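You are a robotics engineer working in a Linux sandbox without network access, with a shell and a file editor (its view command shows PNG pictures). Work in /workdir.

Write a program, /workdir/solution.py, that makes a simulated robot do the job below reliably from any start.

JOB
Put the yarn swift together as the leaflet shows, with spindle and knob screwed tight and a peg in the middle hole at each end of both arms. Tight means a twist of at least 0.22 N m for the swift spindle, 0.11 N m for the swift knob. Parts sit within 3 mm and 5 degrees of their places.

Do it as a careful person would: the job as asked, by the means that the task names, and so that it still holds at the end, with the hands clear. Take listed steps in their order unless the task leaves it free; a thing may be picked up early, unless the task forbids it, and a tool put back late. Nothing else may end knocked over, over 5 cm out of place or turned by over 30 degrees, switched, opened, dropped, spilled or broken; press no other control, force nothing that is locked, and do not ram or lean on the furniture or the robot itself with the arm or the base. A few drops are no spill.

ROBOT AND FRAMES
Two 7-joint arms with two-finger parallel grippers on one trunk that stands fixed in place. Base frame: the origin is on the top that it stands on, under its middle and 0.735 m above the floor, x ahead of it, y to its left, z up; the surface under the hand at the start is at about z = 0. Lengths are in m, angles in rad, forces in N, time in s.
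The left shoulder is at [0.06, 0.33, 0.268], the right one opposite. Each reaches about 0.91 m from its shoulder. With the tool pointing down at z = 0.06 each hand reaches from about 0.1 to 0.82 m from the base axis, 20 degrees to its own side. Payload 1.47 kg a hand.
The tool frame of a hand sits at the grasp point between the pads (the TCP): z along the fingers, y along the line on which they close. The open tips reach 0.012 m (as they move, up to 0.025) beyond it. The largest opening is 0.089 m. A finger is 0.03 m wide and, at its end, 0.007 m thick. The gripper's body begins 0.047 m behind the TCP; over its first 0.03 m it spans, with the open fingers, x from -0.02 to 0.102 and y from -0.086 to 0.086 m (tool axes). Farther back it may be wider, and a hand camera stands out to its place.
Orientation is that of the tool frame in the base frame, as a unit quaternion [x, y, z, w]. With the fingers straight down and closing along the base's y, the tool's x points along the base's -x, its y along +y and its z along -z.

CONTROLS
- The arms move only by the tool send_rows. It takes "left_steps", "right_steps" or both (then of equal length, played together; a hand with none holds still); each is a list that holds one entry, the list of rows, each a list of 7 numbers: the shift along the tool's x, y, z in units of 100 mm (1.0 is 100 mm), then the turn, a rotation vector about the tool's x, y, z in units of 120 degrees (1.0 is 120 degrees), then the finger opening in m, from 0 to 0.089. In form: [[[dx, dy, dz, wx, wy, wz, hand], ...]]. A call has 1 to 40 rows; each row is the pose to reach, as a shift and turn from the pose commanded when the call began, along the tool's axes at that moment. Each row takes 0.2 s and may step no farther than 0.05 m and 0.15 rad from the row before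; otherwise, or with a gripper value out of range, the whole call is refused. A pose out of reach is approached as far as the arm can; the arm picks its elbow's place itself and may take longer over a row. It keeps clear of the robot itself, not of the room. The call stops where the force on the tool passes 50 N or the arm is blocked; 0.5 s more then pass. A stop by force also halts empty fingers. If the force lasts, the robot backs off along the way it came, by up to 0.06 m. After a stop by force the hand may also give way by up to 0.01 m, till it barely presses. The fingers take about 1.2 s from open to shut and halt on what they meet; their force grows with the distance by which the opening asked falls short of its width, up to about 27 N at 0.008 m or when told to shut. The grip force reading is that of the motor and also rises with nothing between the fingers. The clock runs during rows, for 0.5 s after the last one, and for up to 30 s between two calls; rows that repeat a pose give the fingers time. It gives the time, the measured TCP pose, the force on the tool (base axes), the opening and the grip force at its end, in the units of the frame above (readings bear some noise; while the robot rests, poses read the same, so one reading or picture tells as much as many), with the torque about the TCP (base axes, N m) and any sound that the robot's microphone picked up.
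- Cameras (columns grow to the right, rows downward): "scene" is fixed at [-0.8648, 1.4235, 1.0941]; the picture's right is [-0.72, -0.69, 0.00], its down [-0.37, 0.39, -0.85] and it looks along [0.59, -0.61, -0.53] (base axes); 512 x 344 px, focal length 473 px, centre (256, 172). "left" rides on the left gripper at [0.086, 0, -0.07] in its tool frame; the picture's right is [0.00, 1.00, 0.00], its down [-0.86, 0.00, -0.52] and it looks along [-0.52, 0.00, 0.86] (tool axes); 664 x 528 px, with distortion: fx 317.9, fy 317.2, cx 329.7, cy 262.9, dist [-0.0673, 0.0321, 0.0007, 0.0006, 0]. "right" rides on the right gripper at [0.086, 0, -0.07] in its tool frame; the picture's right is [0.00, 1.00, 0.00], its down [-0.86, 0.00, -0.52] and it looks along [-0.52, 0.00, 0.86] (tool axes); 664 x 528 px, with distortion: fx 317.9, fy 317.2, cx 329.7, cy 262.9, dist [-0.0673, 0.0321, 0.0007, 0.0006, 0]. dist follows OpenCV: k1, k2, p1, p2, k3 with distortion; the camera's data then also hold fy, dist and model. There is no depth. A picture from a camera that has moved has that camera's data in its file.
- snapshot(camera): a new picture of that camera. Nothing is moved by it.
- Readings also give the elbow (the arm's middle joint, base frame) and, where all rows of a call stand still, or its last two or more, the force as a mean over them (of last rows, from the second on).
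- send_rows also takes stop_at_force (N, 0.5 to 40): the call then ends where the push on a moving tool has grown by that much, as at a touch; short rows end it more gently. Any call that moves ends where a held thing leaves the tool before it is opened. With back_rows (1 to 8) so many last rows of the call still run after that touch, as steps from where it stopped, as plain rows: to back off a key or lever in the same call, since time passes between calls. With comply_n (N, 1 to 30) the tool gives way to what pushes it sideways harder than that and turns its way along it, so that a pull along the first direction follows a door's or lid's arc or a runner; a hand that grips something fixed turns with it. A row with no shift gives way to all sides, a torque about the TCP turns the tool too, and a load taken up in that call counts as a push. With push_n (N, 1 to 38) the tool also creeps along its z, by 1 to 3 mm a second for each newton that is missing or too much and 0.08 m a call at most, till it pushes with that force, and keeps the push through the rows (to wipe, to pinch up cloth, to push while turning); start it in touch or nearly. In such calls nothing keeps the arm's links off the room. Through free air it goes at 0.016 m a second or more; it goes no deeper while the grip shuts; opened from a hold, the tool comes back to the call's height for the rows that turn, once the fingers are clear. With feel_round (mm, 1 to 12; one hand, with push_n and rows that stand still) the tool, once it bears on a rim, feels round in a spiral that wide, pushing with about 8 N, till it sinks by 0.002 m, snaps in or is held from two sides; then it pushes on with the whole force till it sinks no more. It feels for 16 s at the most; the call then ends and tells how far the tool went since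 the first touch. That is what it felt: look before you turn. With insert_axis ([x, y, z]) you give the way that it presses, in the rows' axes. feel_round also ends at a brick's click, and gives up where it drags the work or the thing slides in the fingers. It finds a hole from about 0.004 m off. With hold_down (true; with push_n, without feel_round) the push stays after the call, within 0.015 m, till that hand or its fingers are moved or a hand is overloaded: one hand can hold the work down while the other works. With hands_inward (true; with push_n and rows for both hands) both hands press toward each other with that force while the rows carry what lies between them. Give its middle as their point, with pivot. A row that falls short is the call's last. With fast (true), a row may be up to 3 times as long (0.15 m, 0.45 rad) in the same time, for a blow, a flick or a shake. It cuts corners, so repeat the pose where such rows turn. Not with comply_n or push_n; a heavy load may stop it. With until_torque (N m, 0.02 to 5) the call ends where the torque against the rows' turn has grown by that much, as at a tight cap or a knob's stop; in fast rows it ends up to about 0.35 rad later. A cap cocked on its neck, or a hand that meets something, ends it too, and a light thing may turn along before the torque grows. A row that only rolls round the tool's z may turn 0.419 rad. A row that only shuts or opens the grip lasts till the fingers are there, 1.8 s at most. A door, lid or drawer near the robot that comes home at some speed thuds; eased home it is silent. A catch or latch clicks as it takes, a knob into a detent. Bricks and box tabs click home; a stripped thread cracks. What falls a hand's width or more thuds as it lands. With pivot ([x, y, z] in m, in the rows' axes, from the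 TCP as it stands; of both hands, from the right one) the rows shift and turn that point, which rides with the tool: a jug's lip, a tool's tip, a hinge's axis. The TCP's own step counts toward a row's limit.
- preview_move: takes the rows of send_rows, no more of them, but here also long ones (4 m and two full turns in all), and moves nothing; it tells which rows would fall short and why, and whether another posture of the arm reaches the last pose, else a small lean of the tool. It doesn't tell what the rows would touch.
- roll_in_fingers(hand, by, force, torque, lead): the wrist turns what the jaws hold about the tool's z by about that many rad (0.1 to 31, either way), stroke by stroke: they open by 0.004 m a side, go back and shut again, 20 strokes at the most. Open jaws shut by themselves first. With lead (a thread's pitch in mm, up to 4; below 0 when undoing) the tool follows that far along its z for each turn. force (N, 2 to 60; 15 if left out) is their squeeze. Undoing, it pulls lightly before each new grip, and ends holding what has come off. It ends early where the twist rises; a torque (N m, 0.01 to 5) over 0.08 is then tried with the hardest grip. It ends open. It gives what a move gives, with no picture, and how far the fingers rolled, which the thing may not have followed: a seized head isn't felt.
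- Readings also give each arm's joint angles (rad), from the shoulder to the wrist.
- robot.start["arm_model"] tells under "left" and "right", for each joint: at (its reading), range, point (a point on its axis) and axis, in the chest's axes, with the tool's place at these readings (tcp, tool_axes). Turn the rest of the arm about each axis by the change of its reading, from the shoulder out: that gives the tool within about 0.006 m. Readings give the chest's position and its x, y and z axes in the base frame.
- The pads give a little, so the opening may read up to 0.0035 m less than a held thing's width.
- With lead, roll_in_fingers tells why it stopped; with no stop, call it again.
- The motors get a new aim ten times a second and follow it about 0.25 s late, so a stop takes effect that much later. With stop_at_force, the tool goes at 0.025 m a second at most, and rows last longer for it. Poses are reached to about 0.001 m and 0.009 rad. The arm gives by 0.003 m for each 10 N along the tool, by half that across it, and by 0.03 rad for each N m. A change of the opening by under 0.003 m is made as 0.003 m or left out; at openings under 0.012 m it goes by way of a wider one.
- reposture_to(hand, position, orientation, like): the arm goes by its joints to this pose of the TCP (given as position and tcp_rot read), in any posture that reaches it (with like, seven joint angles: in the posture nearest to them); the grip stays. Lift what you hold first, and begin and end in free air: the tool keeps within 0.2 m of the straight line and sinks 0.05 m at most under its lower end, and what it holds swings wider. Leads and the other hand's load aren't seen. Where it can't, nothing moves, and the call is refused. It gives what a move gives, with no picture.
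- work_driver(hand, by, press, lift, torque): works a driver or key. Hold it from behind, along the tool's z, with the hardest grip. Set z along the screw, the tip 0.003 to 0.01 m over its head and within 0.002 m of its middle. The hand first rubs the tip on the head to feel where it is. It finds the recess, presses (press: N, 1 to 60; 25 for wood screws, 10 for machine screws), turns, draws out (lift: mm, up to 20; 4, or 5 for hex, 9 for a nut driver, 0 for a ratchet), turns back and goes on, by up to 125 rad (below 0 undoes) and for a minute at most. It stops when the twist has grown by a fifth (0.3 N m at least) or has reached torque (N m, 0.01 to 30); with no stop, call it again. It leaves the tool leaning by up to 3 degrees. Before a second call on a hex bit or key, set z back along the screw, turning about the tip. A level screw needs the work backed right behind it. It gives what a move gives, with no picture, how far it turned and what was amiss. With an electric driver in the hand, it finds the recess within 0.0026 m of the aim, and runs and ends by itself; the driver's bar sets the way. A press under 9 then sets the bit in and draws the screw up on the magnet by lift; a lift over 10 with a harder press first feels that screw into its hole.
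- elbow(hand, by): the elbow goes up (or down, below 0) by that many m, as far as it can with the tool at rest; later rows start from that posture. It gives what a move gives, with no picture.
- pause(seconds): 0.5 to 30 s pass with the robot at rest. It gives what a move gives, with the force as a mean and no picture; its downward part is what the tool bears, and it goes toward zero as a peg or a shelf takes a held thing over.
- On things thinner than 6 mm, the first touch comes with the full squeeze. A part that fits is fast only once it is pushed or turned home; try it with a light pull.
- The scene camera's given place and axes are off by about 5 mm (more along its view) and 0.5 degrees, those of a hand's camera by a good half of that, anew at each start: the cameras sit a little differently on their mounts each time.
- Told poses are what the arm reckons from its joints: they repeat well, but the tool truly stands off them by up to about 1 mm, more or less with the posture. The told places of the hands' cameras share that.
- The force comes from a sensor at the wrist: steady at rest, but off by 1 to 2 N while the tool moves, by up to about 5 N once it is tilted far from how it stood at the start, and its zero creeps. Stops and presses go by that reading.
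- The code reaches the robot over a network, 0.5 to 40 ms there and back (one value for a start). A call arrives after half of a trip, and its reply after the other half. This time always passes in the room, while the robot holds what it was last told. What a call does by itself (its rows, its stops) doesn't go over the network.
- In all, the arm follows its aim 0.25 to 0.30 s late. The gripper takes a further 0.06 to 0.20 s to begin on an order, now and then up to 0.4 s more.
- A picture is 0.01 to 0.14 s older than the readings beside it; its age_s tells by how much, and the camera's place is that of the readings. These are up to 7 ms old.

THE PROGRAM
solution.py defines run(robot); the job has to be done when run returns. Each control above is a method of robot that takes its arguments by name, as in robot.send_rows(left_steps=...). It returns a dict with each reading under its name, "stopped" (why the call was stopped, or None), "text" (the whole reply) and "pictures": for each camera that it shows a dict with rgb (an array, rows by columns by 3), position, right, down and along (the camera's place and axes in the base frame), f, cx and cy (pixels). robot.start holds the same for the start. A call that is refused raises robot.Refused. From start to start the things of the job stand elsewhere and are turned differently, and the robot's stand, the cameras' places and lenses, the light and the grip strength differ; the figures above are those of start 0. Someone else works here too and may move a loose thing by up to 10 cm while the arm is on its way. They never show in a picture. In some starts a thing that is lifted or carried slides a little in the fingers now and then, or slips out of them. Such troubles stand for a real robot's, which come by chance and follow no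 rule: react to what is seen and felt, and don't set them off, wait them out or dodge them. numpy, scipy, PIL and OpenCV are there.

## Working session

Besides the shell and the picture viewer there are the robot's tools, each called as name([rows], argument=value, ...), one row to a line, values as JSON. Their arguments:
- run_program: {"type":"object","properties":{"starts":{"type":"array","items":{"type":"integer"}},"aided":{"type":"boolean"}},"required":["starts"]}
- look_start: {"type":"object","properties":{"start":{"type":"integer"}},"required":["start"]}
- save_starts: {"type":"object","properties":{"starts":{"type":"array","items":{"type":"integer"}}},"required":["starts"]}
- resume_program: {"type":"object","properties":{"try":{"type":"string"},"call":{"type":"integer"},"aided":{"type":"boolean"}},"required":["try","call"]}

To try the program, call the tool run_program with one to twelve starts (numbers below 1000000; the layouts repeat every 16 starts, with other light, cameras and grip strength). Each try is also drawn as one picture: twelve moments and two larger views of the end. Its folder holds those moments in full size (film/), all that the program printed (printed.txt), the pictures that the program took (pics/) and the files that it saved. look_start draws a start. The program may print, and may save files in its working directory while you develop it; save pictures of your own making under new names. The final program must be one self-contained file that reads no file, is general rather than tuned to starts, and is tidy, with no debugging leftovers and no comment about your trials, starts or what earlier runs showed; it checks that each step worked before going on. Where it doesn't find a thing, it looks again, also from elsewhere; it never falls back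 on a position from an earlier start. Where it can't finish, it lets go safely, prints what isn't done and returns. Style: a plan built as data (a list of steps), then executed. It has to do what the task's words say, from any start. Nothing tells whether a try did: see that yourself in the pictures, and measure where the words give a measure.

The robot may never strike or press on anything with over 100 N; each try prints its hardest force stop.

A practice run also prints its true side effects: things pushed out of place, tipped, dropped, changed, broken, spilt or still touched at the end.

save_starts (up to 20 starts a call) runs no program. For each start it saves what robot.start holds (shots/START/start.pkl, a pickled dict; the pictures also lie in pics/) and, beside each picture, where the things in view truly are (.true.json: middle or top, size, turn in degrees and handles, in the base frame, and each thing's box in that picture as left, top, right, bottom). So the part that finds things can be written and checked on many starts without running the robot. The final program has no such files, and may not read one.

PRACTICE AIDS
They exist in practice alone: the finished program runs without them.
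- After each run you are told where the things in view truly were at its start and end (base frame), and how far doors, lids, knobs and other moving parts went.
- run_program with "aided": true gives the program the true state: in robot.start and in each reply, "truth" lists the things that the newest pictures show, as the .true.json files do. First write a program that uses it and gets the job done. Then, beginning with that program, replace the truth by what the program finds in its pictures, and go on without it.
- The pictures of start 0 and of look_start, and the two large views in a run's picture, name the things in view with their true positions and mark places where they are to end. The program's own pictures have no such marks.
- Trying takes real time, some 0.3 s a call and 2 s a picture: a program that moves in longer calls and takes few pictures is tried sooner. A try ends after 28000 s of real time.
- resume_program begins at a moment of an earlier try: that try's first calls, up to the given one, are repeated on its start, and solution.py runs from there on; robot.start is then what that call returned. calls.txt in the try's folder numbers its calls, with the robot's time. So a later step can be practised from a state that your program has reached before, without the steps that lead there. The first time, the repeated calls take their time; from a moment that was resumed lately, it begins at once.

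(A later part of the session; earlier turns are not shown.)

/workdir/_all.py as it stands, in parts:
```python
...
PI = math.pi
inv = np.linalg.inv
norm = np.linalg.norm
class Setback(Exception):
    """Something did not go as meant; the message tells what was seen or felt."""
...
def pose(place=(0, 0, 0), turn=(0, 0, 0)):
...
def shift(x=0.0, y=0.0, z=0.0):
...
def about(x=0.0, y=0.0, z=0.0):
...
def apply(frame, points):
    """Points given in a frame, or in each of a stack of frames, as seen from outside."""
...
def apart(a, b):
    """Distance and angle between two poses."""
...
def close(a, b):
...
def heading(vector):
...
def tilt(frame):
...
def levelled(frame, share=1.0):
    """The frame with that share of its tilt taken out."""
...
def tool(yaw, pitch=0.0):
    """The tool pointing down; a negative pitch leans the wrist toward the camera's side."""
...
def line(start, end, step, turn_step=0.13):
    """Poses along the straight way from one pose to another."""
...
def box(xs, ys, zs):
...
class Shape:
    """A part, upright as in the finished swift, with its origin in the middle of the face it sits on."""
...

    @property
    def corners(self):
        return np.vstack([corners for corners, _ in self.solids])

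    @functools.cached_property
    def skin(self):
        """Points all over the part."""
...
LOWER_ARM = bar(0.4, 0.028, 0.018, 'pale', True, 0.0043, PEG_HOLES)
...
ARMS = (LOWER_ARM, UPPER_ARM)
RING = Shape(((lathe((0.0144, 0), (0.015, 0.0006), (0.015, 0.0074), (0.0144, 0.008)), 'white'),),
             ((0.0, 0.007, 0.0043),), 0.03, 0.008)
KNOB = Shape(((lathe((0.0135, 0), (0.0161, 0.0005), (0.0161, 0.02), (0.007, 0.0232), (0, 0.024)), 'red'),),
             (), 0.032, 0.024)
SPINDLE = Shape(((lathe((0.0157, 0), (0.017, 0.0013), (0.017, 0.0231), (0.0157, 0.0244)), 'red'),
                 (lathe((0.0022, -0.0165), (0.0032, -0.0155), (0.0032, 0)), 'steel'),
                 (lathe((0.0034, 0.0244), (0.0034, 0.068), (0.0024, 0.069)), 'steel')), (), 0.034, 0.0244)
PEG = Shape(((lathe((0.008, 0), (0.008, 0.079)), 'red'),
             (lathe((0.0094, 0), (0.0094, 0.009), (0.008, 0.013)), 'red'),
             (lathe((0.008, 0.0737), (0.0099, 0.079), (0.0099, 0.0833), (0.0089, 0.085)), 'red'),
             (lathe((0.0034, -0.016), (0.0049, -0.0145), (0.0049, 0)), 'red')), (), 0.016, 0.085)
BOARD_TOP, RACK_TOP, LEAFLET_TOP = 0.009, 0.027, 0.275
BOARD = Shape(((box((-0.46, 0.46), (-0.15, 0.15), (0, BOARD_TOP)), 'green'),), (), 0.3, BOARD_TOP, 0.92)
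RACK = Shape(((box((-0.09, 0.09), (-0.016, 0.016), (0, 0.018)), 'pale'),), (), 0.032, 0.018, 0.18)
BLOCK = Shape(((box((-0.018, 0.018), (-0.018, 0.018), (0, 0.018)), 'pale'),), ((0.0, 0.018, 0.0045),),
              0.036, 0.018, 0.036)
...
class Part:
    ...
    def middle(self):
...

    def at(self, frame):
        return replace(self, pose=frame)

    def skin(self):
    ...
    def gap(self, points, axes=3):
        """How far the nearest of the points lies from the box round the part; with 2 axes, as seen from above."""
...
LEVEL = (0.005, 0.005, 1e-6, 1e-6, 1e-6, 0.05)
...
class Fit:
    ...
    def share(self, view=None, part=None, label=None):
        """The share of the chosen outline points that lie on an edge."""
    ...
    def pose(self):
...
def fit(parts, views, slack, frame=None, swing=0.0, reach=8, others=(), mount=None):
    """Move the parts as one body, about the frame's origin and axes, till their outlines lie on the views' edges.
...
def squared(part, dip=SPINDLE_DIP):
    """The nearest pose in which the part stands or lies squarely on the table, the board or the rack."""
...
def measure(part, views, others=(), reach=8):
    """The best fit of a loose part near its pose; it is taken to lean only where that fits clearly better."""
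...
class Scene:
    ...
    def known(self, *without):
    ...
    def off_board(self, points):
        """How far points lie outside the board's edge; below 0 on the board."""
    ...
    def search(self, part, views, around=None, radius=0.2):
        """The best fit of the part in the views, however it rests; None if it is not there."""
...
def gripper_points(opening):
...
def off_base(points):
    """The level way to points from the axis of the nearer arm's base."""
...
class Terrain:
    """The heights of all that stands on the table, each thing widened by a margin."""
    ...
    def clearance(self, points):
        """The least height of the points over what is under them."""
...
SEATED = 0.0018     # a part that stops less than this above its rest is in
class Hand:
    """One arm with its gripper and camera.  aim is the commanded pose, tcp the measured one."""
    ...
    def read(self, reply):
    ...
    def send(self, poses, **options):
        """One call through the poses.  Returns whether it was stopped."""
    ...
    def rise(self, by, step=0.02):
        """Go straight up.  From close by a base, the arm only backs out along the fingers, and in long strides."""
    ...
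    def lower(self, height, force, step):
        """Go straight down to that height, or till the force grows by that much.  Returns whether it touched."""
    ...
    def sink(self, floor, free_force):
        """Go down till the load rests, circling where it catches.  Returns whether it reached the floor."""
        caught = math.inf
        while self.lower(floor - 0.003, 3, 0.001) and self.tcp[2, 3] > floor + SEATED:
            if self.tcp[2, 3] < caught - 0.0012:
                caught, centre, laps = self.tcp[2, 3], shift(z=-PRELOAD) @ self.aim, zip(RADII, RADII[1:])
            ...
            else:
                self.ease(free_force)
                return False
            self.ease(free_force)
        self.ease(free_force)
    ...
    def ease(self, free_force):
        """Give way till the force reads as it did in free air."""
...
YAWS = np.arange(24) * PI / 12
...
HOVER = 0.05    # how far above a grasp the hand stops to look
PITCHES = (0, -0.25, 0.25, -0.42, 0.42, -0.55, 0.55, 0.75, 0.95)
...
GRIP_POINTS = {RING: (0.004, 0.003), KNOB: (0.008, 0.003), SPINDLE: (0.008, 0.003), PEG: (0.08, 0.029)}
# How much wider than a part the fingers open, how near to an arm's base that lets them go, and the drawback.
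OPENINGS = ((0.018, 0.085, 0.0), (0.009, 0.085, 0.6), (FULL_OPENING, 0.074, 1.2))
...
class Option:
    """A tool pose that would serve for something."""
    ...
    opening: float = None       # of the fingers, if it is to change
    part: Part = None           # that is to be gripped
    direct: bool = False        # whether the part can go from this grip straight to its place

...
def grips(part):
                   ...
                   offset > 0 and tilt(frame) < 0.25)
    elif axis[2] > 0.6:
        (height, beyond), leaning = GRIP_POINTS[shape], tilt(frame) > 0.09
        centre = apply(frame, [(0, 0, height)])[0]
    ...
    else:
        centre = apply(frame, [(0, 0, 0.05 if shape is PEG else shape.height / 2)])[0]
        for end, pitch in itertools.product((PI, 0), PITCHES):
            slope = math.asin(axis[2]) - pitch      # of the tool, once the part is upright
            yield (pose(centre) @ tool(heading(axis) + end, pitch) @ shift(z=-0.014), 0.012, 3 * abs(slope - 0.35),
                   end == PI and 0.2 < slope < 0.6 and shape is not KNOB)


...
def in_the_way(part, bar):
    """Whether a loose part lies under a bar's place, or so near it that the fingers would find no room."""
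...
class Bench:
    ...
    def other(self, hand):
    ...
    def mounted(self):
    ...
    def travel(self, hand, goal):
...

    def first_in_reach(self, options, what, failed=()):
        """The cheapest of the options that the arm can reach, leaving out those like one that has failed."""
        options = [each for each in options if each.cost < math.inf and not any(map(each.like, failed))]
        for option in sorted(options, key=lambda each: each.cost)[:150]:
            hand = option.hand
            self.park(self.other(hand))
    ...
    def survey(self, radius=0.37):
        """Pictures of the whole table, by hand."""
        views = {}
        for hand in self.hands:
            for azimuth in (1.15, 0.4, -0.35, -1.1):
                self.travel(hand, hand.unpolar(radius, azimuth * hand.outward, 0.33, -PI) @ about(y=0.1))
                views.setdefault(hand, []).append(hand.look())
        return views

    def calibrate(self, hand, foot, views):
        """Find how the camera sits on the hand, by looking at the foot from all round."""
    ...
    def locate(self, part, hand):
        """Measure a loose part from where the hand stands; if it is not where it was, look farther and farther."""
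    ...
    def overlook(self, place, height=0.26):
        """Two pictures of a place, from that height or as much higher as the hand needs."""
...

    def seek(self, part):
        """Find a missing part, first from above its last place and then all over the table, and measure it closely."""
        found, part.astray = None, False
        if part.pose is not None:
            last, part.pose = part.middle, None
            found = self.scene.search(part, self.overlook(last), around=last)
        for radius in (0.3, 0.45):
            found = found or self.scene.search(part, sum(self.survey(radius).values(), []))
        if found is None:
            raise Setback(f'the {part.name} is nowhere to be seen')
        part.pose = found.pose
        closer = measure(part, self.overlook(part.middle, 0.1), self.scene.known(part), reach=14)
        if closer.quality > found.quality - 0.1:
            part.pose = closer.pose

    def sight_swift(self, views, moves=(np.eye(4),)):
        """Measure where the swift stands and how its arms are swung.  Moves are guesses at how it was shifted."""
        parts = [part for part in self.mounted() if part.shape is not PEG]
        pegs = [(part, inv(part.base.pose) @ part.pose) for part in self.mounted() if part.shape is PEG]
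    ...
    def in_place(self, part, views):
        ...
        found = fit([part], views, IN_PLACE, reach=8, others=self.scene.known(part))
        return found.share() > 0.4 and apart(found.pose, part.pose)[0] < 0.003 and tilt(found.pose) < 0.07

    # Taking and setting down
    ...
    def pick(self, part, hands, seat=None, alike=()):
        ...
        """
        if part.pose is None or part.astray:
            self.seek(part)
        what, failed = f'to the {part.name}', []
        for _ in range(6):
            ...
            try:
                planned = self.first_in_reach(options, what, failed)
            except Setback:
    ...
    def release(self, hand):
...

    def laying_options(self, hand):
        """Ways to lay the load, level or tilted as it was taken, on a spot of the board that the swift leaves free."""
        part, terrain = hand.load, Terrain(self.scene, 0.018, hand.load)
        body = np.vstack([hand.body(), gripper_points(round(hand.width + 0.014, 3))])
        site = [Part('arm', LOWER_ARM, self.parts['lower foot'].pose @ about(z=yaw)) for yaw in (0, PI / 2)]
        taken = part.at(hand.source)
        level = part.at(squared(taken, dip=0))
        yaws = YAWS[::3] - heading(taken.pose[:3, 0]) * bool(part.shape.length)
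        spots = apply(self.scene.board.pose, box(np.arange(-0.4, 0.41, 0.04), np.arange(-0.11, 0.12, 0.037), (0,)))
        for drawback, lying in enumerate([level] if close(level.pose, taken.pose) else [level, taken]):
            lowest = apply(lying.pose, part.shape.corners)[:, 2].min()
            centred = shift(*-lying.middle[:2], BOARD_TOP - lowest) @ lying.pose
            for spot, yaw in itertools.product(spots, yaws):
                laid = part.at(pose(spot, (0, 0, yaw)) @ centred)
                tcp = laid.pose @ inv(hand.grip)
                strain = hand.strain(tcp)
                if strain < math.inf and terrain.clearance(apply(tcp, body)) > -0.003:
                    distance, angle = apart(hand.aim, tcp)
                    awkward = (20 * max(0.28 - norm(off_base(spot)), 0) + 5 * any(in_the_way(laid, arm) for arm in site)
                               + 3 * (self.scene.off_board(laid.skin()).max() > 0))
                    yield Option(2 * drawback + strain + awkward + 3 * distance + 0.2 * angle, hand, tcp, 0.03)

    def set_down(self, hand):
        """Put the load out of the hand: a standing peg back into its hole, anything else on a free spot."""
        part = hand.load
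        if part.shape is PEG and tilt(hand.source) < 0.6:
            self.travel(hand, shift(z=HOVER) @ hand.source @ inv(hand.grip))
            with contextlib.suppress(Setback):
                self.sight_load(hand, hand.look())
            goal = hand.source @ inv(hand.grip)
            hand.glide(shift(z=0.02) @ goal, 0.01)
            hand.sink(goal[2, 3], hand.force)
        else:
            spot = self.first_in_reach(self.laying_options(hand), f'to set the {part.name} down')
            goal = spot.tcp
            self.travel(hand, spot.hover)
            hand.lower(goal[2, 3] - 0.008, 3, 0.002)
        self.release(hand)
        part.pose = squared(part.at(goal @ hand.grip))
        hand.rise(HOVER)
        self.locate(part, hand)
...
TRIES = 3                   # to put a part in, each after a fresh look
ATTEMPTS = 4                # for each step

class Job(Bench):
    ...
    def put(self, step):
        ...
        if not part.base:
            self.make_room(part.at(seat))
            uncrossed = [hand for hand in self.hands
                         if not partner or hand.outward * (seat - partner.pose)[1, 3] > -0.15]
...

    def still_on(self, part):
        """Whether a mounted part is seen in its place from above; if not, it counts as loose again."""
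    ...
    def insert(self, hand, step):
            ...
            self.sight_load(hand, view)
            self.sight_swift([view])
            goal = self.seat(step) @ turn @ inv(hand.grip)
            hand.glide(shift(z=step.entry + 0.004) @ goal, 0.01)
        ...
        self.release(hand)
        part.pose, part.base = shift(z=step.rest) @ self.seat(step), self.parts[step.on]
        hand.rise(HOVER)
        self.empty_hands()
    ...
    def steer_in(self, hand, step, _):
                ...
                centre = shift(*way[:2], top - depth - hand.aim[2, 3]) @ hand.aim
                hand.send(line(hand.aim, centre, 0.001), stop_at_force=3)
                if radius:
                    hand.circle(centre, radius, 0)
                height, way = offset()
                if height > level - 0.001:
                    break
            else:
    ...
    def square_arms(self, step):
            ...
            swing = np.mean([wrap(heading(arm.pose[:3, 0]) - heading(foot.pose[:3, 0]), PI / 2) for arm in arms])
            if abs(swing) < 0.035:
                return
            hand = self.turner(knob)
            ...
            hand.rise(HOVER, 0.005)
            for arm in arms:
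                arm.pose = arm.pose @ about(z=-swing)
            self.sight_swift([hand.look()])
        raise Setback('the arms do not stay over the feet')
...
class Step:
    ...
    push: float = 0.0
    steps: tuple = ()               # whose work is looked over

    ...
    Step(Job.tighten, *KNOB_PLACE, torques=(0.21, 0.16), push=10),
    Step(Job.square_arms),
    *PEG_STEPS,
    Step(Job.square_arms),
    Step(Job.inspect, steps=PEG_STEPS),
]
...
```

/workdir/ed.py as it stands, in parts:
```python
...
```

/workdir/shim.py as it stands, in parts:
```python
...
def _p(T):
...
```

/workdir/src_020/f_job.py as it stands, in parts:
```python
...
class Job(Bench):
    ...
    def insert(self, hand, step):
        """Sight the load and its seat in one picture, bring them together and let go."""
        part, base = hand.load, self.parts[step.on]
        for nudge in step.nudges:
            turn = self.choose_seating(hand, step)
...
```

```bash
cd /workdir && python - <<'E'
from ed import *
sub('a_geom',"""RACK = Shape(((box((-0.09, 0.09), (-0.016, 0.016), (0, 0.018)), 'pale'),), (), 0.032, 0.018, 0.18)
""","""RACK = Shape(((box((-0.09, 0.09), (-0.018, 0.018), (0, 0.018)), 'pale'),),
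             tuple((x, 0.018, 0.00515) for x in (-0.024, 0.024, -0.072, 0.072)), 0.036, 0.018, 0.18)
""")
E
grep -n "shot" runs/042_start77/log.txt | tail -32 | head -3; grep -n -A4 "=== put peg 4" runs/042_start77/log.txt | cut -c1-100; grep -B1 "locate ('peg 4" runs/042_start77/log.txt | cut -c1-100
```

```text
729:      #496 shot 85 right
734:      #500 shot 86 right
744:      #509 shot 87 left
843:=== put peg 4
844-    first_in_reach to the peg 4: R [0.23, 0.1, 0.1, -3.14, 0.0, 0.0] c0.66 0.038  0.0s
845-      #560 1178s send r n19  [ 290.9 -307.7  153.9] w32.8 F [-0.1 -0.7  0.8] T [0.1  0.   0.01] 
846-      #561 1178s send r n1  [ 290.9 -307.7  153.8] w37.5 F [-0.1 -0.5  0.9] T [0.08 0.   0.  ] J
847-      #562 shot 103 right
      #562 shot 103 right
    locate ('peg 4', 'q1.00', '(291.3 -307.6 27.0 y0.8 t0.0)', 'err [ 0.3  0.4 -0.5] true [0.291, -0
```

```bash
cd /workdir && python sh.py 042_start77 103:220:rack 104:220:rack && python - <<'E'
from sh import *
S=load_shots('042_start77')
for i in (85,91,92,103,104):
    s=S[i];v=vw(s);P=parts_of(s['before']);r=P['rack']
    f=fit([r],[v],LEVEL,others=[p for p in P.values() if p is not r])
    print(i,r.pose[:3,3],f.pose[:3,3],ypr(f.pose),f.share(),[round(f.share(label=k),2) for k in range(-1,5)])
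E
```

```text
85 [ 0.2908 -0.3319  0.009 ] [ 0.2901 -0.3317  0.009 ] [-89.9708   0.       0.    ] 0.734375 [np.float64(1.0), np.float64(0.38), np.float64(0.0), np.float64(0.0), np.float64(0.0), np.float64(0.81)]
91 [ 0.2908 -0.3319  0.009 ] [ 0.2898 -0.3315  0.009 ] [-89.9266   0.       0.    ] 0.6927374301675978 [np.float64(1.0), np.float64(0.39), np.float64(0.0), np.float64(0.0), np.float64(0.81), np.float64(0.75)]
92 [ 0.2908 -0.3319  0.009 ] [ 0.2897 -0.3317  0.009 ] [-89.9096   0.       0.    ] 0.704225352112676 [np.float64(1.0), np.float64(0.43), np.float64(0.0), np.float64(0.0), np.float64(0.81), np.float64(0.62)]
103 [ 0.2908 -0.3319  0.009 ] [ 0.2899 -0.3315  0.009 ] [-89.9213  -0.       0.    ] 0.6780487804878049 [np.float64(1.0), np.float64(0.35), np.float64(0.0), np.float64(0.88), np.float64(0.81), np.float64(0.81)]
104 [ 0.2908 -0.3319  0.009 ] [ 0.29   -0.3317  0.009 ] [-89.9315  -0.       0.    ] 0.6489795918367347 [np.float64(1.0), np.float64(0.36), np.float64(0.0), np.float64(0.69), np.float64(0.69), np.float64(0.69)]
```

View /workdir/pics/a.png

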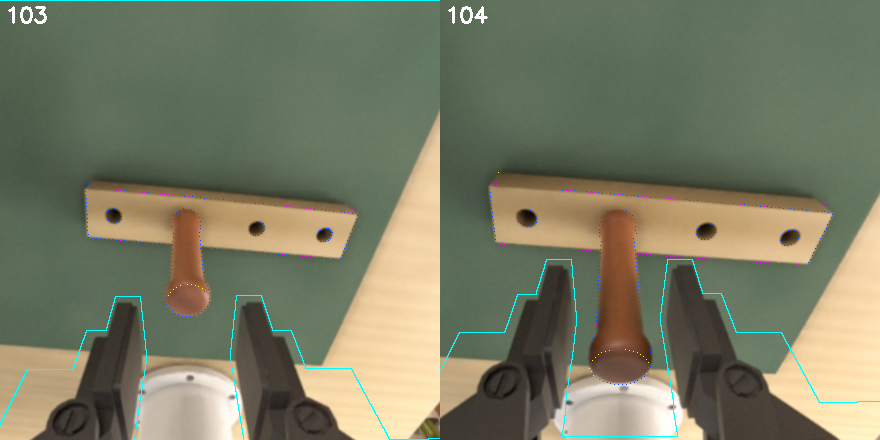

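```bash
cd /workdir && python - <<'E'
from sh import *
S=load_shots('042_start77')
for w in (0.014,0.015,0.016,0.017):
  for br in (0.00515,0.0055):
    sh=Shape(((box((-0.09, 0.09), (-w, w), (0, 0.018)), 'pale'),),tuple((x, 0.018, br) for x in (-0.024, 0.024, -0.072, 0.072)), 2*w, 0.018, 0.18)
    o=[]
    for i in (85,91,92,103,104):
        s=S[i];v=vw(s);P=parts_of(s['before']);r=P['rack'];r.shape=sh
        f=fit([r],[v],LEVEL,others=[p for p in P.values() if p is not r])
        o.append('%.2f/%.2f %.1f,%.1f'%(f.share(),f.share(label=4),*f.pose[:2,3]*1000))
    print(w,br,o)
E
```

```text
0.014 0.00515 ['0.66/0.25 294.1,-331.6', '0.32/1.00 290.6,-331.6', '0.27/1.00 290.5,-331.7', '0.35/1.00 290.8,-331.5', '0.31/1.00 290.7,-331.7']
0.014 0.0055 ['0.66/0.31 294.1,-331.7', '0.32/1.00 290.6,-331.7', '0.27/1.00 290.6,-331.8', '0.35/1.00 290.8,-331.5', '0.31/1.00 290.9,-331.8']
0.015 0.00515 ['0.70/0.44 293.1,-331.7', '0.60/0.25 292.7,-331.6', '0.62/0.31 292.7,-331.7', '0.35/1.00 290.8,-331.5', '0.31/1.00 291.1,-331.7']
0.015 0.0055 ['0.69/0.44 293.1,-331.7', '0.59/0.25 292.7,-331.6', '0.62/0.38 292.7,-331.7', '0.35/1.00 290.8,-331.5', '0.30/1.00 290.9,-331.8']
0.016 0.00515 ['0.74/0.88 292.0,-331.7', '0.68/0.75 291.7,-331.6', '0.66/0.56 291.7,-331.7', '0.66/0.81 291.8,-331.5', '0.62/0.69 292.0,-331.7']
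0.016 0.0055 ['0.74/0.88 292.0,-331.7', '0.67/0.69 291.7,-331.6', '0.65/0.44 291.7,-331.7', '0.64/0.75 291.8,-331.5', '0.60/0.62 292.0,-331.7']
0.017 0.00515 ['1.00/1.00 291.0,-331.7', '1.00/1.00 290.7,-331.6', '1.00/1.00 290.7,-331.7', '1.00/1.00 290.8,-331.5', '1.00/1.00 291.0,-331.7']
0.017 0.0055 ['1.00/1.00 291.0,-331.7', '1.00/1.00 290.7,-331.6', '1.00/1.00 290.7,-331.7', '1.00/1.00 290.8,-331.5', '1.00/1.00 291.0,-331.8']
```

```bash
cd /workdir && python - <<'E'
from ed import *
sub('a_geom',"""RACK = Shape(((box((-0.09, 0.09), (-0.018, 0.018), (0, 0.018)), 'pale'),),
             tuple((x, 0.018, 0.00515) for x in (-0.024, 0.024, -0.072, 0.072)), 0.036, 0.018, 0.18)
""","""RACK = Shape(((box((-0.09, 0.09), (-0.017, 0.017), (0, 0.018)), 'pale'),), (), 0.034, 0.018, 0.18)
RACK_HOLES = (-0.072, -0.024, 0.024, 0.072)
""",
"""    def at(self, frame):
""","""    @property
    def lies(self):
        return self.pose[2, 2] < 0.6

    def at(self, frame):
""")
sub('d_hand',"""        while self.lower(floor - 0.003, 3, 0.001) and self.tcp[2, 3] > floor + SEATED:
""","""        while (rests := self.lower(floor - 0.009, 3, 0.001)) and self.tcp[2, 3] > floor + SEATED:
""","""        self.ease(free_force)
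        return True
""","""        self.ease(free_force)
        return rests
""","Returns whether it reached the floor.","Returns whether it rests on the floor.")
sub('e_work',
"""    part: Part = None           # that is to be gripped
""","""    part: Part = None           # that is to be gripped or laid down there
""",
"""    elif axis[2] > 0.6:
""","""    elif not part.lies:
""",
"""        centre = apply(frame, [(0, 0, 0.05 if shape is PEG else shape.height / 2)])[0]
        for end, pitch in itertools.product((PI, 0), PITCHES):
            slope = math.asin(axis[2]) - pitch      # of the tool, once the part is upright
            yield (pose(centre) @ tool(heading(axis) + end, pitch) @ shift(z=-0.014), 0.012, 3 * abs(slope - 0.35),
                   end == PI and 0.2 < slope < 0.6 and shape is not KNOB)
""","""        heights, best = LYING_GRIPS[shape]
        for height, end, pitch in itertools.product(heights, (PI, 0), PITCHES):
            slope = math.asin(axis[2]) + pitch * math.cos(end)
            yield (pose(apply(frame, [(0, 0, height)])[0]) @ tool(heading(axis) + end, pitch) @ shift(z=-0.014), 0.012,
                   min(3 * abs(slope - best), 1.5) + 20 * abs(height - heights[0]),
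                   slope > 0.5 if shape is PEG else shape is SPINDLE and end == PI and 0.2 < slope < 0.6)
""",
"""# How much wider than a part""","""# The same heights for a lying part, and how steeply the tool should best point down once the part is upright.
LYING_GRIPS = {RING: ((0.004,), 0.0), KNOB: ((0.02, 0.012), 0.95), SPINDLE: ((0.0122,), 0.35),
               PEG: ((0.053, 0.035, 0.075, 0.005), 0.95)}
# How much wider than a part""",
"""    def first_in_reach(self, options, what, failed=()):
        \"\"\"The cheapest of the options that the arm can reach, leaving out those like one that has failed.\"\"\"
        options = [each for each in options if each.cost < math.inf and not any(map(each.like, failed))]
        for option in sorted(options, key=lambda each: each.cost)[:150]:
""","""    def first_in_reach(self, options, what, suits=None):
        \"\"\"The cheapest of the options that suit and that the arm can reach.\"\"\"
        options = sorted((each for each in options if each.cost < math.inf), key=lambda each: each.cost)
        for option in itertools.islice(filter(suits, options), 150):
""",
"""self.first_in_reach(options, what, failed)""","""self.first_in_reach(options, what, lambda option: not any(map(option.like, failed)))""")
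cut('e_work',"    def seek(self, part):","    def sight_swift",'''    def seek(self, part):
        """Find a missing part, first from above its last place and then all over the table, and measure it closely."""
        finds, part.astray = [], False
        if part.pose is not None:
            last, part.pose = part.middle, None
            finds.append(self.scene.search(part, self.overlook(last), around=last))
        for radius in (0.3, 0.45):
            if not any(each and each.quality > 0.72 for each in finds):
                finds.append(self.scene.search(part, sum(self.survey(radius).values(), [])))
        if not any(finds):
            raise Setback(f'the {part.name} is nowhere to be seen')
        found = max(filter(None, finds), key=lambda each: each.quality)
        part.pose = found.pose
        closer = measure(part, self.overlook(part.middle, 0.1), self.scene.known(part), reach=14)
        if closer.quality > found.quality - 0.1:
            part.pose = closer.pose

''')
sub('e_work',"""        return found.share() > 0.4 and apart(found.pose, part.pose)[0] < 0.003 and tilt(found.pose) < 0.07
""","""        play = 0.008 if part.shape is PEG else 0.003    # a peg swings with its arm
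        return found.share() > 0.4 and apart(found.pose, part.pose)[0] < play and tilt(found.pose) < 0.07
""")
cut('e_work',"    def laying_options(self, hand):",None,'''    def laying_options(self, hand):
        """Ways to lay the load, level or tilted as it was taken, on a spot of the board that the swift leaves free."""
        part, terrain = hand.load, Terrain(self.scene, 0.018, hand.load)
        body = np.vstack([hand.body(), gripper_points(round(hand.width + 0.014, 3))])
        site = [Part('arm', LOWER_ARM, self.parts['lower foot'].pose @ about(z=yaw)) for yaw in (0, PI / 2)]
        taken = part.at(hand.source)
        rests = [squared(taken, dip=0)]
        if part.shape is KNOB and taken.lies:   # let go nearly upright, it rights itself
            rests[:0] = [levelled(taken.pose, share) for share in (1.0, 0.85)]
        if not close(rests[-1], taken.pose):
            rests.append(taken.pose)
        yaws = YAWS[::3] - heading(taken.pose[:3, 0]) * bool(part.shape.length)
        spots = apply(self.scene.board.pose, box(np.arange(-0.4, 0.41, 0.04), np.arange(-0.11, 0.12, 0.037), (0,)))
        for drawback, rest in enumerate(rests):
            lowest = apply(rest, part.shape.corners)[:, 2].min()
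            centred = shift(*-part.at(rest).middle[:2], BOARD_TOP - lowest) @ rest
            for spot, yaw in itertools.product(spots, yaws):
                laid = part.at(pose(spot, (0, 0, yaw)) @ centred)
                tcp = laid.pose @ inv(hand.grip)
                strain = hand.strain(tcp)
                if strain < math.inf and terrain.clearance(apply(tcp, body)) > -0.003:
                    distance, angle = apart(hand.aim, tcp)
                    awkward = (20 * max(0.28 - norm(off_base(spot)), 0) + 5 * any(in_the_way(laid, arm) for arm in site)
                               + 3 * (self.scene.off_board(laid.skin()).max() > 0) + 2 * drawback)
                    yield Option(strain + awkward + 3 * distance + 0.2 * angle, hand, tcp, 0.03, part=laid)

    def set_down(self, hand, seat=None):
        """Lay the load on a free spot; given its seat, so that a hand can take it from there to the seat."""
        def suits(spot):
            return seat is None or any(grasp.direct and grasp.hand.strain(grasp.tcp) < 0.4
                                       for grasp in self.grasp_options(spot.part, seat, self.hands))

        part = hand.load
        spot = self.first_in_reach(self.laying_options(hand), f'to set the {part.name} down', suits)
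        self.travel(hand, spot.hover)
        hand.lower(spot.tcp[2, 3] - 0.008, 3, 0.002)
        self.release(hand)
        part.pose = squared(spot.part)
        hand.rise(HOVER)
        self.locate(part, hand)

    def fetch(self, part, seat, hands):
        """Get the part into a hand that can seat it; set it down and take it anew if the first grip will not do."""
        alike = [each for each in self.scene.known(part)
                 if each.shape is part.shape and not each.base and each.lies == part.lies]
        for _ in range(3):
            grasp = self.pick(part, hands, seat, alike)
            if grasp.direct:
                return grasp.hand
            self.set_down(grasp.hand, seat)
        raise Setback(f'the {part.name} cannot be gripped so that it reaches its place')
''')
sub('e_work',"""        if part.pose is None or part.astray:
            self.seek(part)
        what, failed""","""        self.make_sure_of(part)
        what, failed""",
"""    def sight_swift(self""","""    def make_sure_of(self, part):
        if part.pose is None or part.astray:
            self.seek(part)

    def sight_swift(self""")
sub('f_job',"ATTEMPTS = 4 ","ATTEMPTS = 6 ",
"""            self.make_room(part.at(seat))
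""","""            self.make_sure_of(part)
            self.make_room(part.at(seat))
            if part.shape is PEG and part.lies:     # in the rack, it can be taken by its head
                detour = self.into_rack(part)
                self.insert(self.fetch(part, self.seat(detour), self.hands), detour)
""",
"""    def still_on(self""","""    def into_rack(self, peg):
        \"\"\"The step that stands a peg in the rack, in the hole with the most room round it.\"\"\"
        others = self.scene.known(peg, self.parts['rack'])
        steps = [Step(Job.put, peg.name, 'rack', shift(x, 0, RACK.height), entry=0.016) for x in RACK_HOLES]
        return max(steps, key=lambda step: min(other.gap(peg.at(self.seat(step)).skin()) for other in others))

    def still_on(self""",
"""        part = hand.load
        for _ in range(TRIES):""","""        part, base = hand.load, self.parts[step.on]
        for _ in range(TRIES):""",
"""            self.sight_swift([view])
            goal =""","""            if base in self.mounted():
                self.sight_swift([view])
            goal =""",
"""        part.pose, part.base = shift(z=step.rest) @ self.seat(step), self.parts[step.on]
""","""        part.pose, part.base = shift(z=step.rest) @ self.seat(step), base if base in self.mounted() else None
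""",
"""                hand.send(line(hand.aim, centre, 0.001), stop_at_force=3)
""","""                blocked = hand.send(line(hand.aim, centre, 0.001), stop_at_force=3)
""","""                if height > level - 0.001:
""","""                if height > level - 0.001 and not blocked:
""",
"""            if abs(swing) < 0.035:
""","""            if abs(swing) < step.leeway:
""",
"""            for arm in arms:
                arm.pose = arm.pose @ about(z=-swing)
""","""            for part in self.mounted():
                if part.shape in (*ARMS, PEG):
                    part.pose = foot.pose @ about(z=-swing) @ inv(foot.pose) @ part.pose
""",
"""        for hand in self.hands:
            if hand.load is not None:
                self.set_down(hand)
""","""        for hand in self.hands:
            if hand.load is not None and hand.load.shape is PEG:
                with contextlib.suppress(Setback):
                    self.insert(hand, self.into_rack(hand.load))
            if hand.load is not None:
                self.set_down(hand)
""",
"""    steps: tuple = ()  ""","""    leeway: float = 0.0             # the swing of the arms that may remain
    steps: tuple = ()  """,
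"""    Step(Job.square_arms),
    *PEG_STEPS,
    Step(Job.square_arms),
""","""    Step(Job.square_arms, leeway=0.035),
    *PEG_STEPS,
    Step(Job.square_arms, leeway=0.06),
""")
E
grep -h "rock " runs/042_*/log.txt | wc -l; grep -h -B3 "rock " runs/042_*/log.txt runs/037_*/log.txt | grep -c TOUCH;  grep -B3 "rock " runs/042_*/log.txt runs/037_*/log.txt | grep TOUCH | cut -c1-130
```

```text
190
1
runs/042_start76/log.txt-      #641 1396s send r n9 {'stop_at_force': 3} [372.5 -26.3 141.6] w15.6 F [1.7 1.1 2.1] T [-0.01  0.07 
```

```bash
cd /workdir && cat > x43.py <<'E'
SLIPS = ['peg 1', 'peg 2', 'peg 3', 'peg 4', 'knob']
_play = Hand.play
_rng = None
def _slip_play(s, poses):
    global _rng
    if _rng is None: _rng = np.random.default_rng(int(s.robot.start['pictures']['left']['rgb'].sum()) if 'left' in s.robot.start.get('pictures', {}) else 1)
    if s.load is not None and s.load.name in SLIPS and norm((poses[-1] - s.aim)[:2, 3]) > 0.05:
        SLIPS.remove(s.load.name)
        k = int(_rng.integers(1, len(poses)))
        log('  INJECT slip of', s.load.name, 'at', k, 'of', len(poses), _p(poses[k]))
        if k > 20: _play(s, poses[:k - 5]); poses = poses[k - 5:]; k = 5
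        poses = (poses + poses[-1:] * 4)[:k + 4]
        rows = s.rows(poses)
        for r in rows[s.side + '_steps'][0][max(k - 2, 0):]: r[6] = s.width + 0.02
        s.read(s.robot.send_rows(**rows)); s.aim = s.tcp
        s.send([s.aim])
    _play(s, poses)
Hand.play = _slip_play
E
python mk.py from=042_start77:15 x=x43.py && (python mock.py 0 1 2 3 > o1.txt 2>&1 &) ; (python mock.py 4 5 6 7 12 13 > o2.txt 2>&1 &)
```

```text
resume 042_start77 call 456 step 15
```

resume_program(try="042_start77", call=456, aided=true)

```text
start 77: the program ran to its end; ended at 2170 s after 461 calls; force stops 0; side effects: none; picture: runs/043_start77/film.png
truly, at the start (base frame, m): upper swift foot middle [0.132, 0.069, 0.017], turned -100.0 degrees; bearing ring middle [0.208, 0.328, 0.013], turned 88.0 degrees; swift arm middle [0.351, 0.326, 0.018], turned -90.0 degrees; swift arm middle [0.405, -0.245, 0.018], turned -90.0 degrees; swift peg middle [0.29, -0.26, 0.062], turned -90.0 degrees; swift peg middle [0.29, -0.308, 0.062], turned -90.0 degrees; swift peg middle [0.29, -0.356, 0.062], turned -90.0 degrees; swift peg middle [0.29, -0.404, 0.062], turned -90.0 degrees; swift spindle middle [0.264, 0.323, 0.026], turned -95.0 degrees; swift knob middle [0.195, -0.3, 0.021], turned -90.0 degrees; yarn swift leaflet middle [0.562, 0.025, 0.133], turned -93.0 degrees; lower swift foot middle [0.29, 0.0, 0.02], turned -90.0 degrees; green work board middle [0.29, 0.0, 0.014], turned -90.0 degrees
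truly, at the end (base frame, m): upper swift foot middle [0.29, 0.0, 0.02], turned 0.0 degrees; swift arm middle [0.291, 0.001, 0.072], turned -90.0 degrees; swift arm middle [0.29, 0.001, 0.073], turned 180.0 degrees; swift peg middle [0.143, 0.001, 0.108], turned -1.0 degrees; swift peg middle [0.237, -0.028, 0.086], turned -122.0 degrees; swift peg middle [0.291, 0.145, 0.115], turned -100.0 degrees; swift knob middle [0.29, 0.0, 0.102], turned 19.0 degrees
put peg 1: the peg 1 slipped out of the right hand
put peg 2: the peg 2 slipped out of the right hand
put peg 3: the peg 3 slipped out of the right hand
put peg 4: no hand has a free way to the peg 4
put peg 4: the right hand has no clear way
put peg 4: no hand has a free way to the peg 4
put peg 4: the right hand has no clear way
put peg 4: no hand has a free way to the peg 4
put peg 4: the right hand has no clear way
Not done: put peg 4, square arms, inspect
calls 917 shots 140 sim 2170 cpu 302
```

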